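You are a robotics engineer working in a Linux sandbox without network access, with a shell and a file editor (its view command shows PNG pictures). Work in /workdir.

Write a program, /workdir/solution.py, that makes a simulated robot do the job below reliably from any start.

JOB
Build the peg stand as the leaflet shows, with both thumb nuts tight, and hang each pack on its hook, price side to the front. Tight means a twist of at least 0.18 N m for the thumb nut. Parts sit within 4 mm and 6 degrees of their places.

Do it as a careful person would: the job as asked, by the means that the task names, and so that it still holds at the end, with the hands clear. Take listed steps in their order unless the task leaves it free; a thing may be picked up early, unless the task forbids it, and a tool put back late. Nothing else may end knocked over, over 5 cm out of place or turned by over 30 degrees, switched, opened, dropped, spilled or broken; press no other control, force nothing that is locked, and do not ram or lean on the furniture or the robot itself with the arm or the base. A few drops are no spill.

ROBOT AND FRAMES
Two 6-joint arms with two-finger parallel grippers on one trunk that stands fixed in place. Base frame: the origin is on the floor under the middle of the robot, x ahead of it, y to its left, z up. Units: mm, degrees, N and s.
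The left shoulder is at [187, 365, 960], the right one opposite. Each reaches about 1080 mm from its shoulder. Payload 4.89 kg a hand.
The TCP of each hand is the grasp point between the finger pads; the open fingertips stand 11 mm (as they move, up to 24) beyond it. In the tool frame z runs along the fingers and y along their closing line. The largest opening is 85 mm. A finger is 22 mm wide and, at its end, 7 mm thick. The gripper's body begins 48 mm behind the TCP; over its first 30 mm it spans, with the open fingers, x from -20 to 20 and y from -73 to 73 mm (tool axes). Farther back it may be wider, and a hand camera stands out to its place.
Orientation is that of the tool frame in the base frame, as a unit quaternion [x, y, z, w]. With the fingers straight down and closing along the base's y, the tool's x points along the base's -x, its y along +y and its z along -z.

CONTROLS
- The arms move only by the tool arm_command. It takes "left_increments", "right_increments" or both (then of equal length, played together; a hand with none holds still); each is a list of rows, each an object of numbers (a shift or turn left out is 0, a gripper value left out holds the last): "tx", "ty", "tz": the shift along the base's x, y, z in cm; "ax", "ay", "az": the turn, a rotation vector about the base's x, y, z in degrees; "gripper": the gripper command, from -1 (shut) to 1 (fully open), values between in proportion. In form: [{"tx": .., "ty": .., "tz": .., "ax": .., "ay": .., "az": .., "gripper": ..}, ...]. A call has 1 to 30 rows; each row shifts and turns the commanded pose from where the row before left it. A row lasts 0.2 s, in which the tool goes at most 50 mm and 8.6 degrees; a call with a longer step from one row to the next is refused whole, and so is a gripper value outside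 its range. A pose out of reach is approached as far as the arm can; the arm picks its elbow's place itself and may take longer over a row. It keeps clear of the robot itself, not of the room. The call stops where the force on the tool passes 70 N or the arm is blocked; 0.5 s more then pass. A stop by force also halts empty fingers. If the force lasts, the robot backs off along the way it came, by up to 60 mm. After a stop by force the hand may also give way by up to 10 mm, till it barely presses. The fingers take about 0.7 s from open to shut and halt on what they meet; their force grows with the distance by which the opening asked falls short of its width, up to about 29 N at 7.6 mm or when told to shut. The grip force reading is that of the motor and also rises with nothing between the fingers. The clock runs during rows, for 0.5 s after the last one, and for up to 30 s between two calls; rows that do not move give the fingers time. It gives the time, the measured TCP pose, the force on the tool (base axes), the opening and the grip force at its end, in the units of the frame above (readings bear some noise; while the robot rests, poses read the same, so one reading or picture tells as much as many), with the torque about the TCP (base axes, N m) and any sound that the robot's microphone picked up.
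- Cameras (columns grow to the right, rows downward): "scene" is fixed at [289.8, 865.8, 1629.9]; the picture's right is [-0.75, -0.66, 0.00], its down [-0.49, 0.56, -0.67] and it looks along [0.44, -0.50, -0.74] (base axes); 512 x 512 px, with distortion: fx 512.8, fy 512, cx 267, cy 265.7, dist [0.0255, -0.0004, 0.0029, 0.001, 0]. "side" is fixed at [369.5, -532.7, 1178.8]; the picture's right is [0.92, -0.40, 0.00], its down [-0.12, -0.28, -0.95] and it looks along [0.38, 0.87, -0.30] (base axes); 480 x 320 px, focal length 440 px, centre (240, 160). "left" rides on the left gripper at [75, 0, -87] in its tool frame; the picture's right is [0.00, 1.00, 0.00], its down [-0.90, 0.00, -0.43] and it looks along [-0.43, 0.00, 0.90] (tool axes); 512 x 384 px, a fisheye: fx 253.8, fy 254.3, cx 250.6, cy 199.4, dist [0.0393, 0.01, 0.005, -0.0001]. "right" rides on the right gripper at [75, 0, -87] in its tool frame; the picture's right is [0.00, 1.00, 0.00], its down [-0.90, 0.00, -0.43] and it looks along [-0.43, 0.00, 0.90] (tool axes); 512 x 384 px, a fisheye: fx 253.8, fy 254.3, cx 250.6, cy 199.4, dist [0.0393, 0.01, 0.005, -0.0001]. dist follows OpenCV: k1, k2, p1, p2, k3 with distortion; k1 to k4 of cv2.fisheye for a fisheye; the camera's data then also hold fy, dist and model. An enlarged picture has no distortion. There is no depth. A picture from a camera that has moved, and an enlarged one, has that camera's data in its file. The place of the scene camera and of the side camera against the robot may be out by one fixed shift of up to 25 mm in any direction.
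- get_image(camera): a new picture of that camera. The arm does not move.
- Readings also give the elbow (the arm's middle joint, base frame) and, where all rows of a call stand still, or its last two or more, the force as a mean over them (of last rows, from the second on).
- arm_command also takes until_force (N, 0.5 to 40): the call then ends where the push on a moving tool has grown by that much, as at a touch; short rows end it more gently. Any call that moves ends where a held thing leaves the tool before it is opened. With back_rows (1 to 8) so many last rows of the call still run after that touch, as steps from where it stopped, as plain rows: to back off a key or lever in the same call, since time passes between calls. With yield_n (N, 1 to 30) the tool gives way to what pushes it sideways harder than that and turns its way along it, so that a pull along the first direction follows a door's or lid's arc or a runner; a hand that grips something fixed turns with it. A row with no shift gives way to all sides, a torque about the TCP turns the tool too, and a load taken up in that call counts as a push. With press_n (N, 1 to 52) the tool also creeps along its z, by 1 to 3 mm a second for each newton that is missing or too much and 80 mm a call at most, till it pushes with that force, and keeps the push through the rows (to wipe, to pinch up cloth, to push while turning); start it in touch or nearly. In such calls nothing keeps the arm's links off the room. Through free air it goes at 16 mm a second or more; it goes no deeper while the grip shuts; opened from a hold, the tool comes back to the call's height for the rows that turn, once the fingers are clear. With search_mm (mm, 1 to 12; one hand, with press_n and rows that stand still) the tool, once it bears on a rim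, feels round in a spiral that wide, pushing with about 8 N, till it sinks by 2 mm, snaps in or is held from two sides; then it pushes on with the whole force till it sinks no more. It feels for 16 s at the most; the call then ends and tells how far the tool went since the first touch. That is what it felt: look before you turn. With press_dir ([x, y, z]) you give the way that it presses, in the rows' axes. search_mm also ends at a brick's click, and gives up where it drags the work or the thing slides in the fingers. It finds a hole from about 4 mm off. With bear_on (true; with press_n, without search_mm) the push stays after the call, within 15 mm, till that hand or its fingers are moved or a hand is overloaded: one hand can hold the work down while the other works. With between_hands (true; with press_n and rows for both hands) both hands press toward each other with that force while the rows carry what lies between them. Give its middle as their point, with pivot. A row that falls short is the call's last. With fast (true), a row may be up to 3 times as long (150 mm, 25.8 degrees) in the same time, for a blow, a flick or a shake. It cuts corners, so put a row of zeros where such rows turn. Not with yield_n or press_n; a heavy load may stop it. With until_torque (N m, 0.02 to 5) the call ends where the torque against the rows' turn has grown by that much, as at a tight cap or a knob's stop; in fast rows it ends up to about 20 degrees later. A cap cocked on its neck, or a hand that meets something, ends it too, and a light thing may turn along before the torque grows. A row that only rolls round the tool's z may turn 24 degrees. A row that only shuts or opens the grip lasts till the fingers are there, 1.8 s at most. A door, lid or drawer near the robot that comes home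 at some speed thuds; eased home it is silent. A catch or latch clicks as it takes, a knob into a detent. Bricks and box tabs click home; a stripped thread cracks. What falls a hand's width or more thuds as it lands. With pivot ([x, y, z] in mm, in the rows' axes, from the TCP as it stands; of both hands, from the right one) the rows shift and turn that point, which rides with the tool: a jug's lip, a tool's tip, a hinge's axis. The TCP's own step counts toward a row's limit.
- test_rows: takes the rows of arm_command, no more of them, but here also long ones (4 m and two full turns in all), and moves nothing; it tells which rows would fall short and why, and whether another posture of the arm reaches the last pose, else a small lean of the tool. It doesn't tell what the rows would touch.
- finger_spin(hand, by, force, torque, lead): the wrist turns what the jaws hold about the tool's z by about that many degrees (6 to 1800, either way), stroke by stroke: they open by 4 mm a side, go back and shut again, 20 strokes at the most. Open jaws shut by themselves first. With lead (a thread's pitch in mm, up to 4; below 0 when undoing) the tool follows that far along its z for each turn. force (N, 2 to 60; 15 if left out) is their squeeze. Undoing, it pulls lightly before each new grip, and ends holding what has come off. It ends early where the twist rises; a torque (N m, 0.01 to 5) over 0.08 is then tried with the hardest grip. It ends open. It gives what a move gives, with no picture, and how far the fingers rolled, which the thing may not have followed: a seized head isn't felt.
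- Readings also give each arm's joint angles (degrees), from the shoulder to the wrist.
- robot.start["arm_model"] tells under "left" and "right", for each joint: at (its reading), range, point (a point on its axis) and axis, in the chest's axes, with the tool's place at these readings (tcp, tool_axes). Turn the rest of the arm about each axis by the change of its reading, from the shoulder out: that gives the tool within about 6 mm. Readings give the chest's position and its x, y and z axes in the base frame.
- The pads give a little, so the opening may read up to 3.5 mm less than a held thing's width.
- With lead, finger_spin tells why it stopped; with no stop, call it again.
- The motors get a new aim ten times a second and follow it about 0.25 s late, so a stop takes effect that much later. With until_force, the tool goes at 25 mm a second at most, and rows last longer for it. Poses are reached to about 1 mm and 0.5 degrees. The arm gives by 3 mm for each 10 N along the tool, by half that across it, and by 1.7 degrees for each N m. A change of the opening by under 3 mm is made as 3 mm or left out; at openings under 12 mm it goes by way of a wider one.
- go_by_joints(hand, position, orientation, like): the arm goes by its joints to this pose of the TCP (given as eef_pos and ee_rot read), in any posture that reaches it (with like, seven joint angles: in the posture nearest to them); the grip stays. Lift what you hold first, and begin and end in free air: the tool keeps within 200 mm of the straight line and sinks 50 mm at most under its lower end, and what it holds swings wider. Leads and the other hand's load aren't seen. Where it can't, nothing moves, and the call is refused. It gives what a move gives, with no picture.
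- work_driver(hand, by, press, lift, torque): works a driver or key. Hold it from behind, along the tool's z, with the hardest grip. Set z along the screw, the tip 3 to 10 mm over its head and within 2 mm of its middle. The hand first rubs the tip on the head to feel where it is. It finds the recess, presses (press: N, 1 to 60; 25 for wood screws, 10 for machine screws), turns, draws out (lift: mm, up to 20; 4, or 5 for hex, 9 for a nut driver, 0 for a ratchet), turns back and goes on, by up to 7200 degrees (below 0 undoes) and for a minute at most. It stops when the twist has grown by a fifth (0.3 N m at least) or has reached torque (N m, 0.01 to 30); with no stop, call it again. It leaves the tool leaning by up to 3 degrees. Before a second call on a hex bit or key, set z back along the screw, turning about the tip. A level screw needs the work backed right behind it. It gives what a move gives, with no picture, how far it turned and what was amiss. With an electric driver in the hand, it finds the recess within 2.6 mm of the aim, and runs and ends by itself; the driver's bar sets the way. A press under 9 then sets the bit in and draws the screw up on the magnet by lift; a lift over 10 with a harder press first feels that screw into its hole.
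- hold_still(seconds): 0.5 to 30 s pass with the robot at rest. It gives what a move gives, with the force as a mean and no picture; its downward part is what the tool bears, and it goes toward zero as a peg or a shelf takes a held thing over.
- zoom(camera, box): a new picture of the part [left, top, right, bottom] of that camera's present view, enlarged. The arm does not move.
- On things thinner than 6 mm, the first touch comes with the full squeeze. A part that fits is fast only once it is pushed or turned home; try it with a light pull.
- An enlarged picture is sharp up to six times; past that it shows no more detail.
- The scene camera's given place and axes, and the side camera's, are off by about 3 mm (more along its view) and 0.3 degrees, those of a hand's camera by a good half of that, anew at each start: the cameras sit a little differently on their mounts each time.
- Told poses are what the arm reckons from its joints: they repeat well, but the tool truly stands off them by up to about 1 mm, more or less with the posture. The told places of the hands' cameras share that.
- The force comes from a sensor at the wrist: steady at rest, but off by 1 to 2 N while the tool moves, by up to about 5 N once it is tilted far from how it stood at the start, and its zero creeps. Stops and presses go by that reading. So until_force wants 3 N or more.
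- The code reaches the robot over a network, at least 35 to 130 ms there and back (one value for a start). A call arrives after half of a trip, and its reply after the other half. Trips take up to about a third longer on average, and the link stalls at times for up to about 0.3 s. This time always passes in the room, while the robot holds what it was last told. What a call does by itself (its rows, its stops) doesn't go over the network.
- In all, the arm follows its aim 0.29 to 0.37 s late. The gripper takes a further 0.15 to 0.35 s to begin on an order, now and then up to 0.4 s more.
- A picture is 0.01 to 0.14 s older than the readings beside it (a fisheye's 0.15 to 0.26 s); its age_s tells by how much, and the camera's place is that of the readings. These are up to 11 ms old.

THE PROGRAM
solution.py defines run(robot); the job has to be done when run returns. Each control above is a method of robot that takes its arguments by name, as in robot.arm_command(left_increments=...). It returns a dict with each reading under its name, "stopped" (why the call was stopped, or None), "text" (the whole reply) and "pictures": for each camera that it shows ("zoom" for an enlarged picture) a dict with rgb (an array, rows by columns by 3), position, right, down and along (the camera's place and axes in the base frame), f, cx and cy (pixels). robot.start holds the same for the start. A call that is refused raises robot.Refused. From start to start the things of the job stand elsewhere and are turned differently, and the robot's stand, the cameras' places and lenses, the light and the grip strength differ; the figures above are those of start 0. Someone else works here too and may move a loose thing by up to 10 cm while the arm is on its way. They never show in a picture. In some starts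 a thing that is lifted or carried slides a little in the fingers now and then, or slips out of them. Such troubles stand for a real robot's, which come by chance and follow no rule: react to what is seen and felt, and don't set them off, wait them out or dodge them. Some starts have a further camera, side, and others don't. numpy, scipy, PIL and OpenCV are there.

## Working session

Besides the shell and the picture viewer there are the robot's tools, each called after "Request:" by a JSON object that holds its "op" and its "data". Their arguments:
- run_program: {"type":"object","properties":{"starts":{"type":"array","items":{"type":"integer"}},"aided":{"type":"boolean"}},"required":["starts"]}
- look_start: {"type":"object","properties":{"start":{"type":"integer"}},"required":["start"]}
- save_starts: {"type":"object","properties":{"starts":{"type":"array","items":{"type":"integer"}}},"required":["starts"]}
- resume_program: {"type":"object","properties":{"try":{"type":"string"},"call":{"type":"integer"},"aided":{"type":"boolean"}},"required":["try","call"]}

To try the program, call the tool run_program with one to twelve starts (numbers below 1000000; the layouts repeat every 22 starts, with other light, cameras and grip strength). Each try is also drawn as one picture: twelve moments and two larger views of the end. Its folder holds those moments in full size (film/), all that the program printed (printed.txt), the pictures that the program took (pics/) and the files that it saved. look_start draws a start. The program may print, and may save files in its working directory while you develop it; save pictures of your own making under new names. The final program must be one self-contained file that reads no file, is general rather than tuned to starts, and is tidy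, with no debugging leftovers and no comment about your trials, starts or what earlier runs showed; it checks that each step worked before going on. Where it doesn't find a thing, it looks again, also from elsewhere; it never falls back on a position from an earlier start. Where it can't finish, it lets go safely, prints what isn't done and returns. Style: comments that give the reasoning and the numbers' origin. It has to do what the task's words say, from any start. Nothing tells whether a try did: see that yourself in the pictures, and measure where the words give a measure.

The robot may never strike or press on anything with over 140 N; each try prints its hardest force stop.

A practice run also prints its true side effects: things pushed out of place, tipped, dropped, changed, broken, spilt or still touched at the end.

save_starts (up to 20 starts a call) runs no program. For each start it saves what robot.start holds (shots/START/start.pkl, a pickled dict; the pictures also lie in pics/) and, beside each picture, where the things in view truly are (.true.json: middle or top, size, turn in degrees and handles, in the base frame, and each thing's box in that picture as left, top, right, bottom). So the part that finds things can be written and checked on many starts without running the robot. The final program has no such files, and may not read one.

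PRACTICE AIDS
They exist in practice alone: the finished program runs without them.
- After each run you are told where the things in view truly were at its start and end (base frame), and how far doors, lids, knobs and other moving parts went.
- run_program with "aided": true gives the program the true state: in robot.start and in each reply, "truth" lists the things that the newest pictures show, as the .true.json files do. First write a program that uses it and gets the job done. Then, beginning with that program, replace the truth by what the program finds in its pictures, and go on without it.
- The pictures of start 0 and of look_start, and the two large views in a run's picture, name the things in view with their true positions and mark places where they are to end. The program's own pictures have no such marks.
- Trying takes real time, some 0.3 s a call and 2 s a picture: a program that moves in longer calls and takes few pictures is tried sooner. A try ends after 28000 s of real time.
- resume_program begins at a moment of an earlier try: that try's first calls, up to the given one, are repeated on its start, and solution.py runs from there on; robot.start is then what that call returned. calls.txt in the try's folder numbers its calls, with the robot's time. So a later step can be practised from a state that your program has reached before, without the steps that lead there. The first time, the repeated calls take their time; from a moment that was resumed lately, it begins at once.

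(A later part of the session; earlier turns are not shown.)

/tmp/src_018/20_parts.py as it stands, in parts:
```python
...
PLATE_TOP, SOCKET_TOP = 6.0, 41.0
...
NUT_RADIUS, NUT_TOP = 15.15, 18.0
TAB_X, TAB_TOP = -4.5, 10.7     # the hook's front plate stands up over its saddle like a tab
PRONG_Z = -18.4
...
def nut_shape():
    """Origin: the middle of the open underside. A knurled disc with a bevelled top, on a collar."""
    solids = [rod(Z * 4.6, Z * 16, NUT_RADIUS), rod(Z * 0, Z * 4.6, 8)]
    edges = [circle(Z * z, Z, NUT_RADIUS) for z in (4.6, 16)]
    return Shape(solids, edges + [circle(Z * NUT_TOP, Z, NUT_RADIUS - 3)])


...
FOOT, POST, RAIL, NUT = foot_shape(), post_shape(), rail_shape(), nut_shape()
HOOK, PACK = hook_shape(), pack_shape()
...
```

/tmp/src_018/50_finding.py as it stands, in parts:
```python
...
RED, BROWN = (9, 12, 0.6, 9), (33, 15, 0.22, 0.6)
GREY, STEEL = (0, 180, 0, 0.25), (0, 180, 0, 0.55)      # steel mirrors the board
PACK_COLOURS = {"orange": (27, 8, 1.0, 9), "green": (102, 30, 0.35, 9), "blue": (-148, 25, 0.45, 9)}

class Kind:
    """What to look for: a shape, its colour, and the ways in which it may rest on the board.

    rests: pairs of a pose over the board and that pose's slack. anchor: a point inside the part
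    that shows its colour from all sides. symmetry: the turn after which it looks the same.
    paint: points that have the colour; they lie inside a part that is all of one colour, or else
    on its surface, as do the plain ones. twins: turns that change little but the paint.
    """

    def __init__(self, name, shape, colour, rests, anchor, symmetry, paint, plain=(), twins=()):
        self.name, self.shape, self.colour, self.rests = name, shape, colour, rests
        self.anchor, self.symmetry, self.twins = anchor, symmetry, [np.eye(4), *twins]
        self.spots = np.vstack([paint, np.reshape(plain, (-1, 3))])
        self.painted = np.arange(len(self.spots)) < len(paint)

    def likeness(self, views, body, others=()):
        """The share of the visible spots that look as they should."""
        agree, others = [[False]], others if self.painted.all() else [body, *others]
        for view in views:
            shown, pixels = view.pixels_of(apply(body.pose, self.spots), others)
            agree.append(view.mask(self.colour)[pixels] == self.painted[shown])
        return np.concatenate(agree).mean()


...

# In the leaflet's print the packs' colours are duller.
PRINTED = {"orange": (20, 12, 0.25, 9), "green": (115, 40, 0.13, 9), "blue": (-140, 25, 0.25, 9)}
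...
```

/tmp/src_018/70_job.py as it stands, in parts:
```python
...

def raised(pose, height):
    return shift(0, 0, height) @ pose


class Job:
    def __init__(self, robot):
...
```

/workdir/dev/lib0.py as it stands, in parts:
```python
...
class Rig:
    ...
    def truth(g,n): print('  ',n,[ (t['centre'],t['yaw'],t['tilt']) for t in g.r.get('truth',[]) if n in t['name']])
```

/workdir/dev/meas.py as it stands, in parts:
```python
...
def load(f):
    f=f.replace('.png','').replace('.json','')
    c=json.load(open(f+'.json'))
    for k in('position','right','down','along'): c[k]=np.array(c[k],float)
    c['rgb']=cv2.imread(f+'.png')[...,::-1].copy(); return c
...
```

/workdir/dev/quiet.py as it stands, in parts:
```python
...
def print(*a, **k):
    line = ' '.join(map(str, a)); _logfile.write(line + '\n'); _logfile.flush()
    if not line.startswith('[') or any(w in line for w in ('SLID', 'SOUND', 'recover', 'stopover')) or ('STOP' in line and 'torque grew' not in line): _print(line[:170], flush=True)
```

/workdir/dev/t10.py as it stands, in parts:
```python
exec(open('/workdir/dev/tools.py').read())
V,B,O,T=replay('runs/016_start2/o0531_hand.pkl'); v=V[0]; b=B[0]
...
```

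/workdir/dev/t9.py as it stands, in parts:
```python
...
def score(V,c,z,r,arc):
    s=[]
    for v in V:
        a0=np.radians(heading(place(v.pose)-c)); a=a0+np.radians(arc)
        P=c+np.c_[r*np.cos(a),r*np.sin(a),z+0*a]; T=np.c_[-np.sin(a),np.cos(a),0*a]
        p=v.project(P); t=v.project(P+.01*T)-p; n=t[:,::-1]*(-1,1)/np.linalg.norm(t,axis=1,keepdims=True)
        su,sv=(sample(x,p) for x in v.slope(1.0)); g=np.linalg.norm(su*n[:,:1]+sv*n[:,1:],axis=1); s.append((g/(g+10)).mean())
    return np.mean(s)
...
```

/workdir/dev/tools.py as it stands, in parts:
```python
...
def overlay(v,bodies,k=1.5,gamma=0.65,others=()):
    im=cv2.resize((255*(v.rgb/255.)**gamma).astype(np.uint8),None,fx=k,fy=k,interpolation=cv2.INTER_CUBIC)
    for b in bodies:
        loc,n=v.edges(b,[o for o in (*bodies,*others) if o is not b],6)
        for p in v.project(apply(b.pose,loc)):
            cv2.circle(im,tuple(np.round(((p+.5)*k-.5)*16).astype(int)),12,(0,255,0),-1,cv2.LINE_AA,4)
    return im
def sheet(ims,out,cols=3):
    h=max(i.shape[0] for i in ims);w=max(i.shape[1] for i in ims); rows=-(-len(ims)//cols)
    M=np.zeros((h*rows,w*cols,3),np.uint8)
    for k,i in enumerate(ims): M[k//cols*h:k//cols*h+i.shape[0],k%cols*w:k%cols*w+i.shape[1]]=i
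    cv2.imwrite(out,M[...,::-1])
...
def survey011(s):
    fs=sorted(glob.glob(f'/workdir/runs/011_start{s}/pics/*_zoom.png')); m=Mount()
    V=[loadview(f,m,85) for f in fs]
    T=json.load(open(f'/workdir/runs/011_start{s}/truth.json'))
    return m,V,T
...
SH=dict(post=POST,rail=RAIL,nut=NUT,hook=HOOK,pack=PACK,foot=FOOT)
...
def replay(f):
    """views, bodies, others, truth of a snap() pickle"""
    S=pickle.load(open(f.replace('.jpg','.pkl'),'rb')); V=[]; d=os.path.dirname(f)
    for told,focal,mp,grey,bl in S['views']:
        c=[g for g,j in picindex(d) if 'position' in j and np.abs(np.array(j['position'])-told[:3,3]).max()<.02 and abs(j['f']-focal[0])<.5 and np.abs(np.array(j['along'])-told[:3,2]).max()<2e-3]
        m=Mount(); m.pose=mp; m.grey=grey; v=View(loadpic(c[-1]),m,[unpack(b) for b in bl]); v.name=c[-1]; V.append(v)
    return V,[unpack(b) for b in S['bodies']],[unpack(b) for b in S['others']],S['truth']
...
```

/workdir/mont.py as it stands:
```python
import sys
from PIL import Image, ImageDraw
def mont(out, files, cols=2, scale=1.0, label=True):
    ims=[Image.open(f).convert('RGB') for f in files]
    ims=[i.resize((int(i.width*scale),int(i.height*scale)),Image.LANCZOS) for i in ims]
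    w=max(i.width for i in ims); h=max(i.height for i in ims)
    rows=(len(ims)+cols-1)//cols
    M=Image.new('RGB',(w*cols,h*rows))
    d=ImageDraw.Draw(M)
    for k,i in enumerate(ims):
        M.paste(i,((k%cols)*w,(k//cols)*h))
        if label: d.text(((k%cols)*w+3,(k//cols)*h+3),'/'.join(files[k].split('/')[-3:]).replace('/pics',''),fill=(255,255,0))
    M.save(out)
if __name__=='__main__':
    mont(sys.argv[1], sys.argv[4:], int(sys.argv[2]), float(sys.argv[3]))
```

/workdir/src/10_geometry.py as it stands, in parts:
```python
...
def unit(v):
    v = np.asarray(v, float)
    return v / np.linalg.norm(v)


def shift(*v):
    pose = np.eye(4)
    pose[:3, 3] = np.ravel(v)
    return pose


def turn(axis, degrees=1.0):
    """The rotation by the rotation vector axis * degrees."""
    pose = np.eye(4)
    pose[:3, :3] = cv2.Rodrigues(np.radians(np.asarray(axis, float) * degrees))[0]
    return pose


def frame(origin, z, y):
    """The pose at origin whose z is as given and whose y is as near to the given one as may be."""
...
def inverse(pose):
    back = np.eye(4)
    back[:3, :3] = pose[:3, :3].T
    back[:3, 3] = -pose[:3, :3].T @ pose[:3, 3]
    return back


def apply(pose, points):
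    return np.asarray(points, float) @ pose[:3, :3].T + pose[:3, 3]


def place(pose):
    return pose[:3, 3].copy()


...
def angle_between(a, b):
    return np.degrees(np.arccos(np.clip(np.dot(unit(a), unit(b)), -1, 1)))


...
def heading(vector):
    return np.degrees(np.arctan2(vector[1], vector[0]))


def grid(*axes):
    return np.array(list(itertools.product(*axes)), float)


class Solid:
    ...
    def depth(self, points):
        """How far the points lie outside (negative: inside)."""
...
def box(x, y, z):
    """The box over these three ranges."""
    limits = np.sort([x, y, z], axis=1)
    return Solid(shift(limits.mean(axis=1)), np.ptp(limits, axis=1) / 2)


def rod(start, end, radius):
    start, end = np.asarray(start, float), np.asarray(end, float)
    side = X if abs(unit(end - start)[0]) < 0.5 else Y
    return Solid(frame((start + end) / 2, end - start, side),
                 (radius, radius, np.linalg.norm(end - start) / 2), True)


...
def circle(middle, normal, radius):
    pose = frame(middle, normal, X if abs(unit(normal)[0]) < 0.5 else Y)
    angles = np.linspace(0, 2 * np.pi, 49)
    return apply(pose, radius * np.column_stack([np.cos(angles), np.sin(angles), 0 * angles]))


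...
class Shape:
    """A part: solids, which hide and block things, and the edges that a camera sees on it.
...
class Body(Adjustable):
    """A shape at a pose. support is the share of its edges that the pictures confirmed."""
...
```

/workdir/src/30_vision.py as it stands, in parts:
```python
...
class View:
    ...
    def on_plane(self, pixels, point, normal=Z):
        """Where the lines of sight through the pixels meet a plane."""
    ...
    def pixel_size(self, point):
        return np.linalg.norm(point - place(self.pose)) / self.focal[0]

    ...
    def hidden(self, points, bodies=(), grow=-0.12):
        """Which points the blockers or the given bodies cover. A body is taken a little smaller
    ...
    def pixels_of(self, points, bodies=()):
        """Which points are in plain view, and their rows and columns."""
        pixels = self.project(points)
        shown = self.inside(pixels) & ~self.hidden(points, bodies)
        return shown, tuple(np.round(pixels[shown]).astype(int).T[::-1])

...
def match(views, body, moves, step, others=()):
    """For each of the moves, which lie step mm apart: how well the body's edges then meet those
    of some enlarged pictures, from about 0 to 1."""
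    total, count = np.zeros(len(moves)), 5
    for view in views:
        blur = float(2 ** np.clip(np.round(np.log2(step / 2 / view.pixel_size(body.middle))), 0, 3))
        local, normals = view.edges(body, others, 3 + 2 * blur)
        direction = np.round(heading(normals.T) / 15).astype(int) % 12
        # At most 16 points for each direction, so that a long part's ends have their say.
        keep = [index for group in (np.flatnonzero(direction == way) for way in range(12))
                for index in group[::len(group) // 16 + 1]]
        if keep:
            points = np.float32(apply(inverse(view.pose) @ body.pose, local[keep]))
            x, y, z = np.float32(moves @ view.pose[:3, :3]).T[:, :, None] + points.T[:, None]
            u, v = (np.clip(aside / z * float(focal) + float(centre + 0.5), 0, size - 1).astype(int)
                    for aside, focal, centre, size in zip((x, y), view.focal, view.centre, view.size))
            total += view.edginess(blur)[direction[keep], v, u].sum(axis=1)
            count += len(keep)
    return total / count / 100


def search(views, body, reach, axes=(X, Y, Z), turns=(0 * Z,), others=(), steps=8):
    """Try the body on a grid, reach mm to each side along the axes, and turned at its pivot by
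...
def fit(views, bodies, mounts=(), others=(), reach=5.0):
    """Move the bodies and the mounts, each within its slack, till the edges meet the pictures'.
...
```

```bash
cd /workdir && python3 - <<'E'
p='src/50_finding.py'; s=open(p).read()
a=s.index("class Kind:"); b=s.index("# In the leaflet's print")
new='''def find_board(views, foot):
    """The room over the work board: the largest patch of brown about the foot."""
    cells = grid(range(-400, 400, 10), range(-800, 800, 10), [0])
    brown = np.zeros(len(cells), np.uint8)
    for view in views:
        shown, pixels = view.pixels_of(apply(foot.pose, cells))
        brown[shown] |= view.mask(BROWN)[pixels]
    brown = cv2.morphologyEx(brown.reshape(80, -1), cv2.MORPH_OPEN, np.ones((3, 3)))
    patches = cv2.connectedComponents(brown)[1].ravel()
    board = cells[patches == np.bincount(patches, patches > 0).argmax()]
    return Body(Shape([box(*np.percentile(board[:, :2], (0, 100), axis=0).T, (0, 250))], spacing=400),
                foot.pose)


def resting(shape, up, height=0.0):
    """The pose in which the shape's direction up points upward, with its lowest point at height."""
    pose = inverse(frame(shape.middle, up, Y if abs(unit(up)[1]) < 0.5 else X))
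    return raised(pose, height - apply(pose, shape.skin)[:, 2].min())


class Kind:
    """What to look for: a shape, its colour, and the ways in which it may rest on the board.

    symmetry: the turn about its z after which it is the same. rests: its poses over the board,
    first the one in which it comes. tilt: by how much it wobbles in them. anchor: a point that
    shows its colour from all sides. paint: points that have the colour; they lie inside a part
    that is all of one colour, or else on its surface, as do the plain ones. twins: the axes of
    the half turns that change its looks but little.
    """

    def __init__(self, name, shape, colour, symmetry, rests, tilt, anchor, paint, plain=(), twins=()):
        self.name, self.shape, self.colour, self.symmetry = name, shape, colour, symmetry
        self.rests, self.tilt, self.anchor = rests, tilt, anchor
        self.spots = np.vstack([paint, np.reshape(plain, (-1, 3))])
        self.painted = np.arange(len(self.spots)) < len(paint)
        self.twins = [shift(shape.middle) @ turn(axis, 180) @ shift(-shape.middle) for axis in twins]

    def body(self, pose, tilt=None):
        """A part of this kind that may be a little off in place, height and heading."""
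        tilt = tilt or self.tilt
        return Body(self.shape, pose, (3, 3, 4, tilt, tilt, 3),
                    inverse(pose) @ shift(apply(pose, self.shape.middle)))

    def likeness(self, views, body, others=()):
        """The share of the visible spots that look as they should."""
        agree, others = [[False]], others if self.painted.all() else [body, *others]
        for view in views:
            shown, pixels = view.pixels_of(apply(body.pose, self.spots), others)
            agree.append(view.mask(self.colour)[pixels] == self.painted[shown])
        return np.concatenate(agree).mean()


def rests(shape, *ups):
    return [resting(shape, np.array(up, float)) for up in ups]


# A fallen post or rail often has one end on a socket or a holder, some 40 mm up.
POSTS = Kind("post", POST, RED, 90, rests(POST, Z, X, (1, 0, 0.2), (1, 0, -0.2)), 1, (0, 0, 110),
             grid((-5, 5), (-5, 5), range(10, 171, 10)))
RAILS = Kind("rail", RAIL, GREY, 180, rests(RAIL, Z, X), 0.2, (0, 37, 18),
             grid([0], range(-110, 111, 10), (10, 15)), twins=[Y])
NUTS = Kind("thumb nut", NUT, GREY, 1, rests(NUT, Z, -Z, X), 0.2, (0, 0, 12),
            grid(range(-8, 9, 4), range(-8, 9, 4), [10]))
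# The hooks come on a bar that is 40 mm high. Off it, the prong's weight tips them onto its end.
HOOKS = Kind("hook", HOOK, STEEL, 360,
             [shift(0, 0, 40), *rests(HOOK, (0.1, 0, 1), (0.12, 1, 0), (0.12, -1, 0), -X, (0.3, 0, -1))],
             1, (TAB_X, 0, -8), np.vstack([grid([TAB_X], (-6, 0, 6), (-18, -6, 6)),
                                           grid(range(-60, -9, 5), [0], [PRONG_Z])]))


def pack_kind(name):
    """The price side is coloured all over but for its window; of the back, only the header is."""
    paint = np.vstack([grid((-1, 1), (-22, -16, -10, 10, 16, 22), (-2, 3, 8)),
                       grid([-1], (-25, 25), range(-90, -10, 10))])
    plain = np.vstack([grid([1], (-25, 25), range(-90, -10, 10)),
                       grid((-11, 11), (-8, 0, 8), (-66, -58, -50))])
    return Kind(f"{name} pack", PACK, PACK_COLOURS[name], 360,
                rests(PACK, Z, -X, (-1, 0, 0.4), (-1, 0, -0.4), (-1, 0, 1.5)), 3, (0, 15, 3),
                paint, plain, (X, Y, Z))


PACKS = {name: pack_kind(name) for name in PACK_COLOURS}


def seed_pixels(view, colour, stride):
    """A grid of the pixels that have the colour."""
    mask = view.mask(colour)[::stride, ::stride]
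    if colour in (GREY, STEEL):     # so are the table and the plate, but they don't stand out
        small = cv2.blur(view.rgb, (stride, stride))[::stride, ::stride]
        mask = mask & (cv2.dilate(cv2.absdiff(small, cv2.medianBlur(small, 23)).max(axis=2), None) > 12)
    return float(stride) * np.argwhere(mask)[:, ::-1]


def leads(view, kind, poses, region, known):
    """Likely poses of the kind in one picture, each with a score. In each of the resting poses,
    its anchor is tried at all spots of its colour that no known body explains."""
    floor = region.pose[2, 3]
    pixels = seed_pixels(view, kind.colour, max(1, round(2.5 / view.pixel_size(
        view.on_plane(view.centre, floor * Z)[0]))))
    pixels = pixels[~view.hidden(view.on_plane(pixels, floor * Z), known, 3)]
    for rest in poses:
        anchor, skin = apply(rest, kind.anchor), apply(rest, kind.shape.skin)
        seeds = view.on_plane(pixels, (floor + anchor[2]) * Z)
        seeds = seeds[region.shape.solids[0].depth(apply(inverse(region.pose), seeds)) < 10]
        # From one turn to the next, the part's ends move by about 6 mm.
        yaws = np.arange(0, kind.symmetry if abs(rest[2, 2]) > 0.999 else 360,
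                         np.degrees(6 / np.hypot(*(skin - anchor).T[:2]).max()))
        # The taller the part, the faster its outline changes from place to place.
        cells = np.unique(seeds[:, :2] // (6000 / skin[:, 2].max()), axis=0, return_inverse=True)[1]
        for cell in np.unique(cells):
            spots = seeds[cells.ravel() == cell]
            middle = spots.mean(axis=0)
            turned = [shift(middle) @ turn(Z, yaw) @ shift(-anchor) @ rest for yaw in yaws]
            scores = np.array([match([view], Body(kind.shape, pose), spots - middle, 3)
                               for pose in turned])
            while scores.max() > 0.12:
                which, where = np.unravel_index(scores.argmax(), scores.shape)
                yield scores.max(), shift(spots[where] - middle) @ turned[which]
                scores[:, np.linalg.norm(spots - spots[where], axis=1) < 25] = 0


def settle(views, kind, pose, known, askew):
    """The part near this pose that fits the pictures best. Its merit tells how well. Only if it
    may lie askew is it also tried at other tilts; they are believed where they fit clearly better."""
    def judged(body, handicap=0.0):
        for reach in (8, 4):
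            fit(views, [body], others=known, reach=reach)
        body.merit = body.support * kind.likeness(views, body, known) - handicap
        return body

    def searched(body, axes):
        # The ends move by 9 mm from one turn to the next, and then by ever less.
        for reach in (9, 9, 4.5, 2.5):
            turns = grid(*[(-1, 0, 1)] * len(axes)) @ axes * np.degrees(reach / kind.shape.radius)
            search(views, body, reach, turns=turns, others=known, steps=3)
        return body.pose

    found = [judged(kind.body(searched(kind.body(pose), [Z])))]
    if askew:
        found.append(judged(kind.body(searched(kind.body(pose), [X, Y, Z]), 4), 0.04))
    best = max(found, key=lambda body: body.merit)
    found += [judged(kind.body(best.pose @ twin, best.slack[3]), 0.04 * (best is not found[0]))
              for twin in kind.twins]
    return max(found, key=lambda body: body.merit)


def hunt(views, kind, count, poses, region, known, hints=()):
    """Parts of the kind in the region, apart from the known bodies, the likeliest first: count
    of them should be there, resting in one of the poses or near one of the hints."""
    ranked = sorted((lead for view in views for lead in leads(view, kind, poses, region, known)),
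                    key=lambda lead: -lead[0])[:100 + 50 * len(poses)]
    bodies = sorted((Body(kind.shape, pose) for _, pose in ranked),
                    key=lambda body: -search(views, body, 7, others=known, steps=3))
    tried = [Body(kind.shape, pose) for pose in hints]
    for body in bodies:
        skin = apply(body.pose, kind.shape.skin)
        if len(tried) < 2 * count + 3 + len(poses) and all(
                np.linalg.norm(skin - apply(other.pose, kind.shape.skin), axis=1).mean() > 8
                for other in tried):
            tried.append(body)
    found = []
    for body in sorted((settle(views, kind, body.pose, known, len(poses) > 1) for body in tried),
                       key=lambda body: -body.merit):
        if body.merit > 0.25 and all(np.hypot(*(body.middle - other.middle)[:2]) > 25
                                     for other in found):
            found.append(body)
    return found


'''
s=s[:a]+new+s[b:]
open(p,'w').write(s)
p='src/70_job.py'; s=open(p).read()
s=s.replace('''def raised(pose, height):
    return shift(0, 0, height) @ pose


''','')
open(p,'w').write(s)
p='src/10_geometry.py'; s=open(p).read()
s=s.replace('''def turn(axis''','''def raised(pose, height):
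    return shift(0, 0, height) @ pose


def turn(axis''',1)
open(p,'w').write(s)
E
cat >> dev/tools.py <<'E'
def tilt(b): return angle_between(b.pose[:3,2],Z)
def near(b,T):
    nm=[k for k in SH if SH[k] is b.shape][0]; c=[t for t in T or [] if nm in t['name'].split() and 'centre' in t]
    return min(c,key=lambda t:np.linalg.norm(np.array(t['centre'])-b.middle)) if c else None
def kind_of(t):
    n=t['name']
    for w,k in (('post',POSTS),('rail',RAILS),('nut',NUTS),('hook',HOOKS),('infuser',PACKS['orange']),('stopper',PACKS['green']),('pourer',PACKS['blue'])):
        if w in n.split(): return k
def verdict(b,T):
    t=near(b,T); e=np.linalg.norm(b.middle-t['centre']); return f"m{getattr(b,'merit',0):.2f} e{e:.1f} t{tilt(b):.0f}/{t['tilt']}"
E
cat > dev/t11.py <<'E'
# local hunt on the close views of fallen parts
exec(open('/workdir/dev/tools.py').read())
import time
ims=[]
for s in sys.argv[2:]:
    d=f'/workdir/runs/019_start{s}'; TT=json.load(open(d+'/truth.json'))
    for f in sorted(glob.glob(d+'/o*_fallen.pkl')):
        V,B,O,T=replay(f); t=near(B[0],TT); k=kind_of(t)
        if sys.argv[1]!='all' and sys.argv[1] not in k.name: continue
        region=Body(Shape([rod(0*Z,250*Z,k.shape.radius+10)],spacing=400),shift(*B[0].middle[:2],O[0].pose[2,3]))
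        t0=time.time(); F=hunt(V,k,1,k.rests,region,O)
        print(s,f[-16:-11],k.name,[verdict(b,TT) for b in F[:3]],round(time.time()-t0),flush=True)
        ims.append(cv2.resize(overlay(V[0],F[:1],1,others=O),(300,300),interpolation=cv2.INTER_AREA))
sheet(ims,f'/tmp/t11_{sys.argv[2]}.png',6)
E
export OMP_NUM_THREADS=1 OPENBLAS_NUM_THREADS=1; python3 dev/t11.py all 22 26 27 > /tmp/o1 2>&1 & python3 dev/t11.py all 31 32 33 > /tmp/o2 2>&1; wait; cat /tmp/o1 /tmp/o2
```

```text
22 o0161 rail ['m0.79 e2.5 t0/0', 'm0.38 e93.6 t69/0'] 21
22 o0165 hook ['m0.30 e46.8 t163/90'] 15
22 o0169 green pack ['m0.34 e19.7 t33/87'] 18
22 o0173 hook ['m0.27 e59.8 t0/90'] 14
22 o0177 thumb nut [] 0
22 o0181 thumb nut [] 0
26 o0155 post ['m0.74 e35.1 t90/90', 'm0.42 e94.5 t90/90'] 10
26 o0159 rail ['m0.66 e1.8 t3/6', 'm0.39 e76.4 t0/6'] 15
26 o0163 orange pack ['m0.67 e0.7 t71/71', 'm0.26 e32.1 t90/71'] 18
26 o0167 hook ['m0.29 e73.6 t90/9', 'm0.28 e6.6 t0/9', 'm0.28 e80.8 t90/9'] 14
26 o0171 thumb nut ['m0.59 e4.5 t180/0'] 5
26 o0175 thumb nut ['m0.62 e1.2 t180/180'] 5
27 o0155 post ['m0.73 e1.3 t90/90', 'm0.66 e34.7 t90/90', 'm0.47 e97.9 t90/90'] 14
27 o0159 rail [] 14
27 o0163 hook ['m0.28 e34.3 t90/14'] 15
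27 o0167 green pack ['m0.73 e1.6 t91/90', 'm0.56 e88.4 t92/90'] 16
27 o0171 thumb nut ['m0.58 e1.6 t180/180'] 7
27 o0175 thumb nut ['m0.60 e1.6 t180/180'] 5
31 o0164 rail ['m0.28 e167.9 t98/106'] 15
31 o0168 hook ['m0.26 e55.1 t31/105'] 12
31 o0172 hook ['m0.33 e88.0 t19/90', 'm0.29 e57.9 t5/90'] 12
31 o0176 blue pack ['m0.45 e1.1 t102/103', 'm0.42 e36.3 t71/0', 'm0.32 e28.5 t179/0'] 18
31 o0180 thumb nut ['m0.66 e4.2 t180/0', 'm0.31 e50.1 t151/0'] 9
31 o0184 thumb nut ['m0.64 e1.6 t180/180'] 5
32 o0164 rail ['m0.63 e1.8 t95/95', 'm0.62 e130.4 t91/95', 'm0.27 e92.1 t102/95'] 19
32 o0168 hook ['m0.48 e2.3 t163/162'] 18
32 o0172 green pack ['m0.65 e1.3 t102/102', 'm0.53 e88.0 t88/102'] 15
32 o0176 hook ['m0.50 e1.2 t161/162', 'm0.25 e38.6 t0/8'] 19
32 o0180 thumb nut ['m0.67 e3.5 t180/0'] 7
32 o0184 thumb nut ['m0.66 e3.4 t180/0'] 7
33 o0164 rail ['m0.71 e2.3 t5/6', 'm0.39 e76.3 t5/6'] 15
33 o0168 orange pack ['m0.35 e45.0 t112/83', 'm0.31 e94.5 t93/83', 'm0.31 e70.4 t70/83'] 15
33 o0172 hook ['m0.28 e63.6 t90/90'] 8
33 o0176 hook ['m0.30 e4.6 t90/74', 'm0.27 e71.3 t90/74'] 13
33 o0180 thumb nut ['m0.61 e0.5 t180/180'] 5
33 o0184 thumb nut ['m0.62 e0.6 t165/165', 'm0.30 e63.6 t180/165', 'm0.30 e35.3 t29/165'] 9
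```

```bash
cd /workdir && python3 - <<'E'
p='src/50_finding.py'; s=open(p).read()
s=s.replace('''    pixels = pixels[~view.hidden(view.on_plane(pixels, floor * Z), known, 3)]
''','''    pixels = pixels[~view.hidden(view.on_plane(pixels, (floor + PLATE_TOP + 4) * Z), known, 3)]
''')
s=s.replace('''NUTS = Kind("thumb nut", NUT, GREY, 1, rests(NUT, Z, -Z, X), 0.2, (0, 0, 12),
            grid(range(-8, 9, 4), range(-8, 9, 4), [10]))''','''NUTS = Kind("thumb nut", NUT, GREY, 1, rests(NUT, Z, -Z, X), 0.2, (0, 0, 12),
            grid(range(-8, 9, 4), range(-8, 9, 4), [10]), twins=[Y])''')
open(p,'w').write(s)
p='src/20_parts.py'; s=open(p).read()
s=s.replace('''    edges = [circle(Z * z, Z, NUT_RADIUS) for z in (4.6, 16)]
    return Shape(solids, edges + [circle(Z * NUT_TOP, Z, NUT_RADIUS - 3)])''','''    rings = (0, 4), (0, 8), (4.6, NUT_RADIUS), (16, NUT_RADIUS), (NUT_TOP, NUT_RADIUS - 3)
    return Shape(solids, [circle(Z * z, Z, radius) for z, radius in rings])''')
open(p,'w').write(s)
E
export OMP_NUM_THREADS=1 OPENBLAS_NUM_THREADS=1; python3 dev/t11.py all 22 26 27 > /tmp/o1 2>&1 & python3 dev/t11.py all 31 32 33 > /tmp/o2 2>&1; wait; cat /tmp/o1 /tmp/o2 | sed 's/thumb //;s/ pack//' | tr -d "'" ; python3 mont.py /tmp/a.png 1 0.9 /tmp/t11_22.png /tmp/t11_31.png
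```

```text
22 o0161 rail [m0.79 e2.5 t0/0, m0.42 e137.7 t90/0] 20
22 o0165 hook [m0.43 e2.0 t89/90, m0.27 e52.0 t5/90] 15
22 o0169 green [m0.31 e14.8 t33/87] 16
22 o0173 hook [m0.48 e2.4 t86/90, m0.32 e59.0 t0/90, m0.29 e72.7 t0/90] 14
22 o0177 nut [m0.57 e1.4 t0/0, m0.32 e3.3 t43/180] 9
22 o0181 nut [m0.55 e1.2 t0/0, m0.47 e1.2 t180/180] 9
26 o0155 post [m0.81 e0.5 t90/90, m0.75 e35.1 t90/90, m0.28 e87.5 t80/90] 11
26 o0159 rail [m0.66 e1.8 t3/6, m0.28 e123.5 t90/6] 19
26 o0163 orange [m0.67 e0.7 t71/71, m0.30 e48.5 t70/71, m0.26 e32.1 t90/71] 16
26 o0167 hook [m0.60 e1.5 t7/9, m0.27 e78.8 t90/9, m0.25 e34.0 t90/9] 17
26 o0171 nut [m0.52 e1.0 t0/0] 6
26 o0175 nut [m0.48 e1.2 t180/180] 6
27 o0155 post [m0.73 e1.3 t90/90, m0.66 e34.7 t90/90, m0.47 e97.9 t90/90] 15
27 o0159 rail [m0.67 e2.2 t0/0, m0.49 e28.0 t73/0, m0.41 e70.5 t73/0] 26
27 o0163 hook [m0.52 e1.0 t12/14, m0.30 e40.4 t90/14] 17
27 o0167 green [m0.73 e1.6 t91/90, m0.56 e88.4 t92/90] 17
27 o0171 nut [m0.45 e1.6 t180/180] 8
27 o0175 nut [m0.47 e1.6 t180/180] 6
31 o0164 rail [m0.58 e1.9 t90/106, m0.56 e80.0 t81/106, m0.43 e125.0 t81/106] 23
31 o0168 hook [m0.60 e1.9 t91/90, m0.50 e1.3 t108/105, m0.36 e45.1 t57/105] 15
31 o0172 hook [m0.42 e60.3 t0/90, m0.30 e44.4 t90/90, m0.26 e91.6 t165/90] 15
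31 o0176 blue [m0.45 e1.1 t102/103, m0.42 e36.3 t71/0, m0.32 e28.5 t179/0] 16
31 o0180 nut [m0.59 e1.3 t0/0, m0.28 e50.7 t20/0] 8
31 o0184 nut [m0.49 e1.6 t180/180] 5
32 o0164 rail [m0.63 e1.8 t95/95, m0.62 e130.4 t91/95, m0.38 e77.2 t100/95] 19
32 o0168 hook [m0.48 e2.3 t163/162, m0.34 e87.0 t87/162, m0.30 e62.2 t90/8] 16
32 o0172 green [m0.65 e1.3 t102/102, m0.53 e88.0 t88/102] 13
32 o0176 hook [m0.55 e1.5 t163/162, m0.28 e70.0 t90/8] 17
32 o0180 nut [m0.64 e2.1 t0/0] 9
32 o0184 nut [m0.66 e1.6 t0/0] 8
33 o0164 rail [m0.71 e2.3 t5/6] 22
33 o0168 orange [m0.38 e39.9 t88/83, m0.29 e9.6 t74/83, m0.26 e37.5 t146/83] 17
33 o0172 hook [m0.65 e1.2 t91/90, m0.27 e39.5 t0/90] 17
33 o0176 hook [m0.32 e23.8 t163/74, m0.27 e34.9 t90/74] 18
33 o0180 nut [m0.47 e0.5 t180/180] 6
33 o0184 nut [m0.46 e0.6 t165/165, m0.30 e35.3 t29/165] 11
```

View /tmp/a.png

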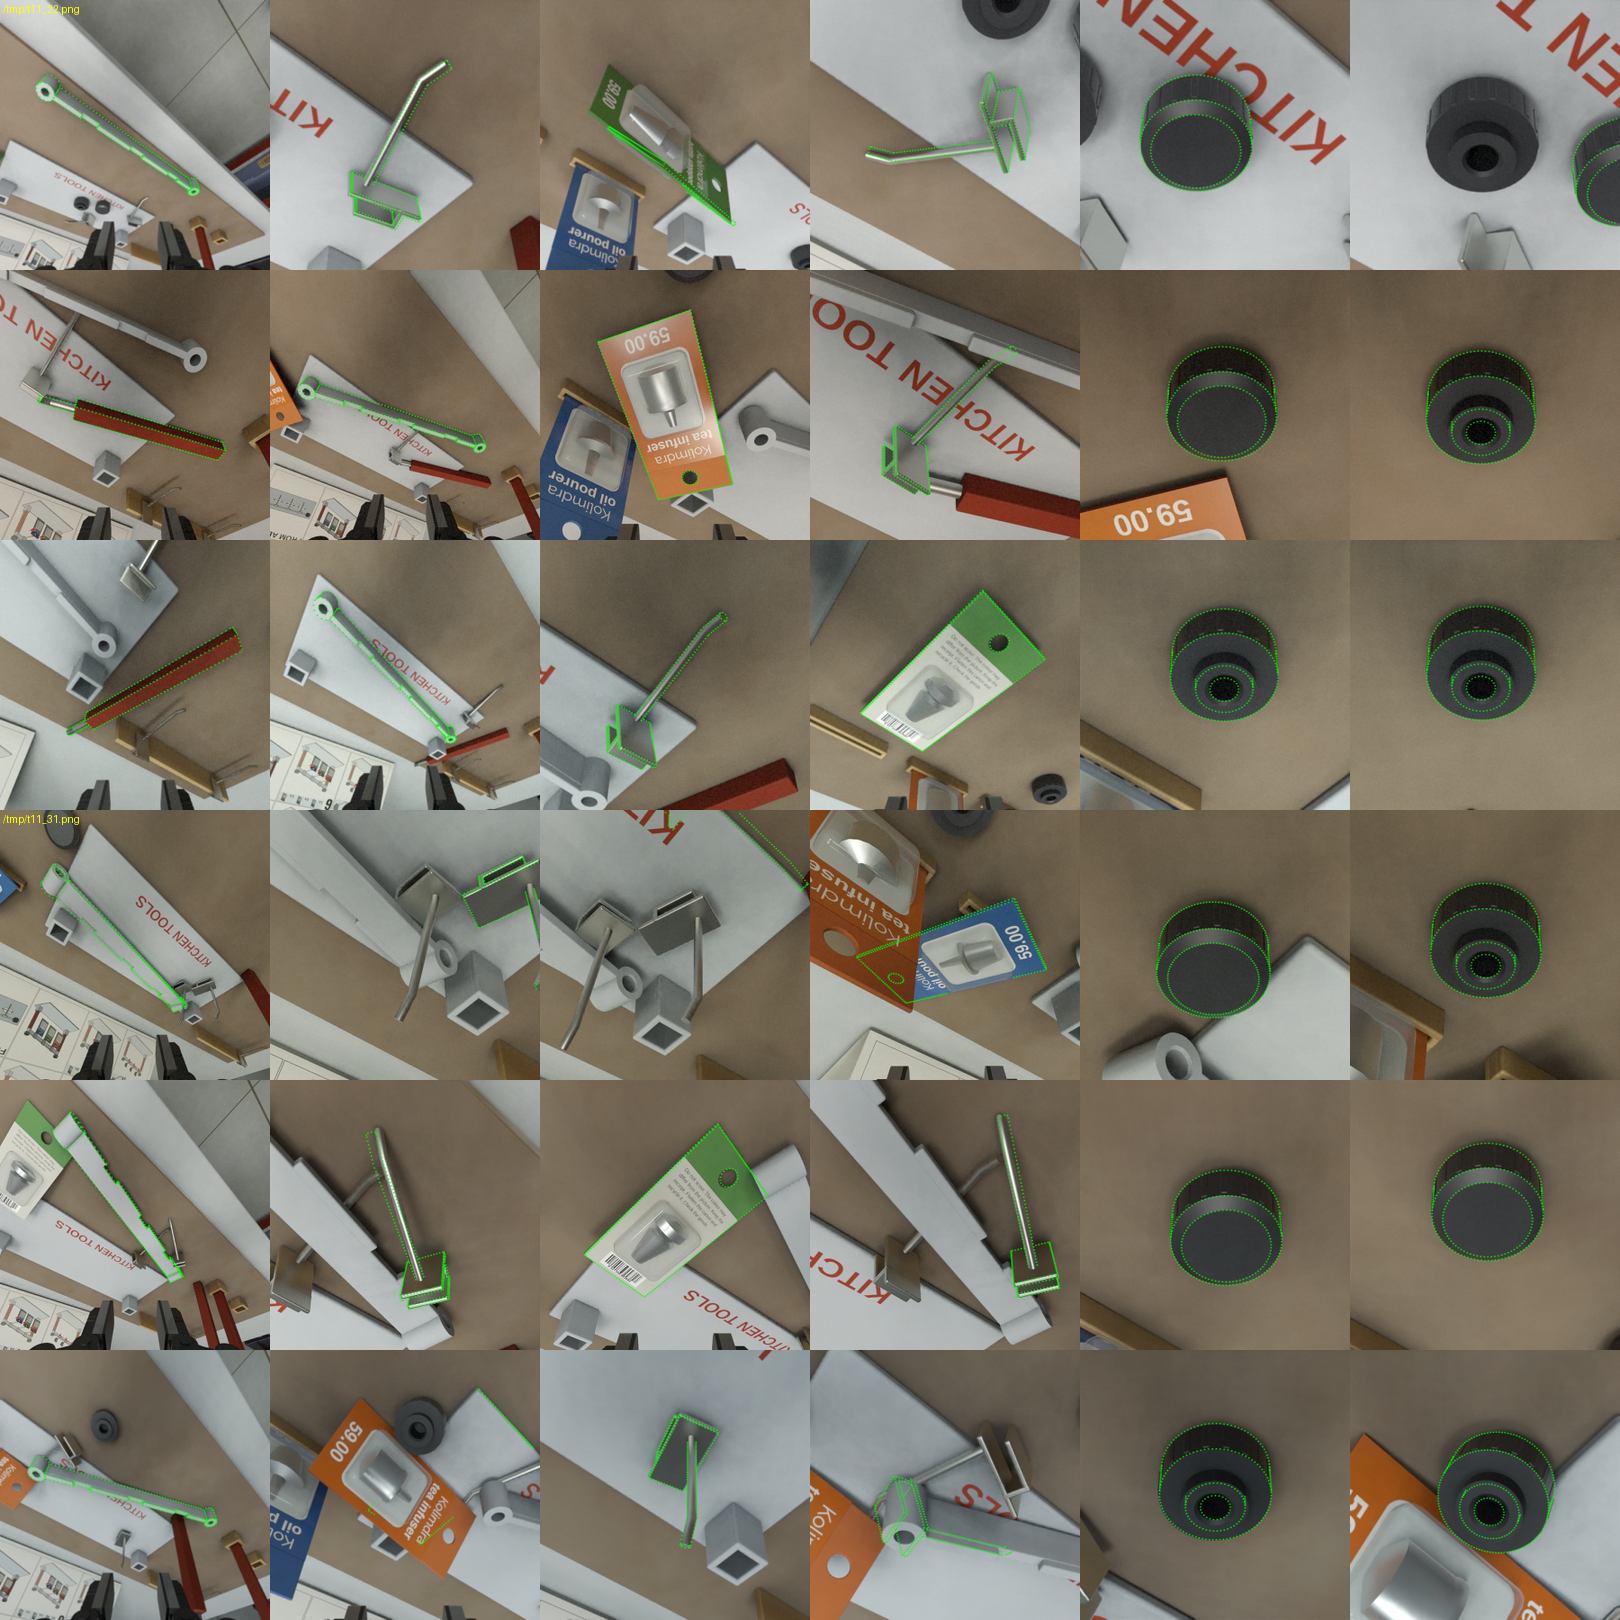

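```bash
cd /workdir && python3 - <<'E'
p='src/50_finding.py'; s=open(p).read()
s=s.replace('''        body.merit = body.support * kind.likeness(views, body, known) - handicap
''','''        # Any picture has something that fits the one corner that shows of a hidden part.
        shown = sorted(view.pixels_of(apply(body.pose, kind.shape.skin), known)[0].mean()
                       for view in views)[-2:]
        body.merit = (body.support * kind.likeness(views, body, known) * np.sqrt(np.mean(shown))
                      - handicap)
''')
s=s.replace('''                rests(PACK, Z, -X, (-1, 0, 0.4), (-1, 0, -0.4), (-1, 0, 1.5)), 3, (0, 15, 3),
''','''                rests(PACK, Z, (-1, 0, 1.5), *grid([-1], (0, -0.7, 0.7), (0, -0.4, 0.4))), 3, (0, 15, 3),
''')
s=s.replace("for reach in (9, 9, 4.5, 2.5):","for reach in (12, 9, 9, 4.5, 2.5):")
open(p,'w').write(s)
p='src/30_vision.py'; s=open(p).read()
s=s.replace("    total, count = np.zeros(len(moves)), 5\n","    total, count = np.zeros(len(moves)), 25     # so that a few lucky points score little\n")
open(p,'w').write(s)
E
export OMP_NUM_THREADS=1 OPENBLAS_NUM_THREADS=1; (python3 dev/t11.py hook 22 26 27 33; python3 dev/t11.py rail 31 32 33) > /tmp/o1 2>&1 & (python3 dev/t11.py hook 31 32; python3 dev/t11.py pack 22 26 27 31 32 33) > /tmp/o2 2>&1; wait; cat /tmp/o1 /tmp/o2 | sed 's/thumb //;s/ pack//' | tr -d "'"
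```

```text
22 o0165 hook [m0.41 e1.7 t90/90, m0.28 e51.4 t6/90] 17
22 o0173 hook [m0.48 e2.4 t87/90] 18
26 o0167 hook [m0.60 e1.5 t7/9, m0.27 e44.3 t90/9] 20
27 o0163 hook [m0.52 e1.0 t12/14, m0.27 e39.8 t90/14] 19
33 o0172 hook [m0.65 e1.2 t91/90] 20
33 o0176 hook [m0.37 e2.1 t78/74] 19
31 o0164 rail [m0.58 e1.9 t90/106, m0.50 e83.4 t80/106, m0.48 e73.6 t81/106] 25
32 o0164 rail [m0.63 e1.8 t95/95, m0.35 e77.2 t101/95] 24
33 o0164 rail [m0.71 e2.3 t5/6] 22
31 o0168 hook [m0.51 e1.6 t108/105, m0.29 e41.4 t0/105] 19
31 o0172 hook [m0.25 e45.3 t90/90] 19
32 o0168 hook [m0.48 e2.3 t163/162, m0.33 e52.8 t0/8] 20
32 o0176 hook [m0.47 e1.4 t163/162] 22
22 o0169 green [m0.52 e16.1 t87/87, m0.26 e47.4 t109/0] 34
26 o0163 orange [m0.67 e0.7 t71/71, m0.28 e13.5 t72/7, m0.26 e32.1 t90/71] 37
27 o0167 green [m0.73 e1.6 t91/90, m0.38 e88.3 t92/90, m0.26 e37.8 t72/90] 34
31 o0176 blue [m0.45 e1.1 t102/103] 35
32 o0172 green [m0.66 e1.3 t102/102, m0.36 e88.0 t88/102] 27
33 o0168 orange [m0.57 e4.6 t83/83, m0.30 e79.2 t109/83, m0.28 e16.2 t106/6] 34
```

```bash
cd /workdir && cat > dev/t12.py <<'E'
exec(open('/workdir/dev/tools.py').read())
ims=[]
for a in sys.argv[1:]:
    s,n=a.split('-'); d=f'/workdir/runs/019_start{s}'; TT=json.load(open(d+'/truth.json'))
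    V,B,O,T=replay(f'{d}/o{int(n):04d}_fallen.pkl'); t=near(B[0],TT); k=kind_of(t)
    region=Body(Shape([rod(0*Z,250*Z,k.shape.radius+10)],spacing=400),shift(*B[0].middle[:2],O[0].pose[2,3]))
    F=hunt(V,k,1,k.rests,region,O); print(a,t,[(verdict(b,TT),b.middle,b.pose[2,:3]) for b in F[:1]])
    ims+=[overlay(v,F[:1],.8,others=O) for v in V]
sheet(ims,f'/tmp/t12_{sys.argv[1]}.png',4)
E
export OMP_NUM_THREADS=1 OPENBLAS_NUM_THREADS=1; python3 dev/t12.py 22-169 31-172 > /tmp/o1 & python3 dev/t12.py 33-168 22-173 >/tmp/o2; wait; cat /tmp/o1 /tmp/o2 | cut -c1-330; python3 mont.py /tmp/a.png 1 1 /tmp/t12_22-169.png /tmp/t12_33-168.png
```

```text
22-169 {'name': 'bottle stopper pack', 'centre': [787.0, 164.0, 780.0], 'size': [56.0, 22.0, 112.0], 'yaw': -92.0, 'tilt': 87, 'foot_top_z': [749.0, 811.0]} [('m0.52 e16.1 t87/87', array([800.68, 168.87, 786.93]), array([0.53, 0.85, 0.06]))]
31-172 {'name': 'display hook', 'centre': [811.0, 471.0, 794.0], 'size': [20.0, 79.0, 38.0], 'yaw': -110.0, 'tilt': 90, 'foot_top_z': [755.0, 834.0]} [('m0.25 e45.3 t90/90', array([766.62, 461.88, 795.31]), array([-1.,  0.,  0.]))]
33-168 {'name': 'tea infuser pack', 'centre': [828.0, 224.0, 780.0], 'size': [56.0, 22.0, 112.0], 'yaw': -14.0, 'tilt': 83, 'foot_top_z': [743.0, 816.0]} [('m0.57 e4.6 t83/83', array([830.49, 223.64, 776.11]), array([-0.63, -0.77,  0.12]))]
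22-173 {'name': 'display hook', 'centre': [878.0, 388.0, 759.0], 'size': [20.0, 79.0, 38.0], 'yaw': -29.0, 'tilt': 90, 'foot_top_z': [741.0, 777.0]} [('m0.48 e2.4 t87/90', array([876.27, 387.72, 757.29]), array([ 0.24, -0.97,  0.05]))]
```

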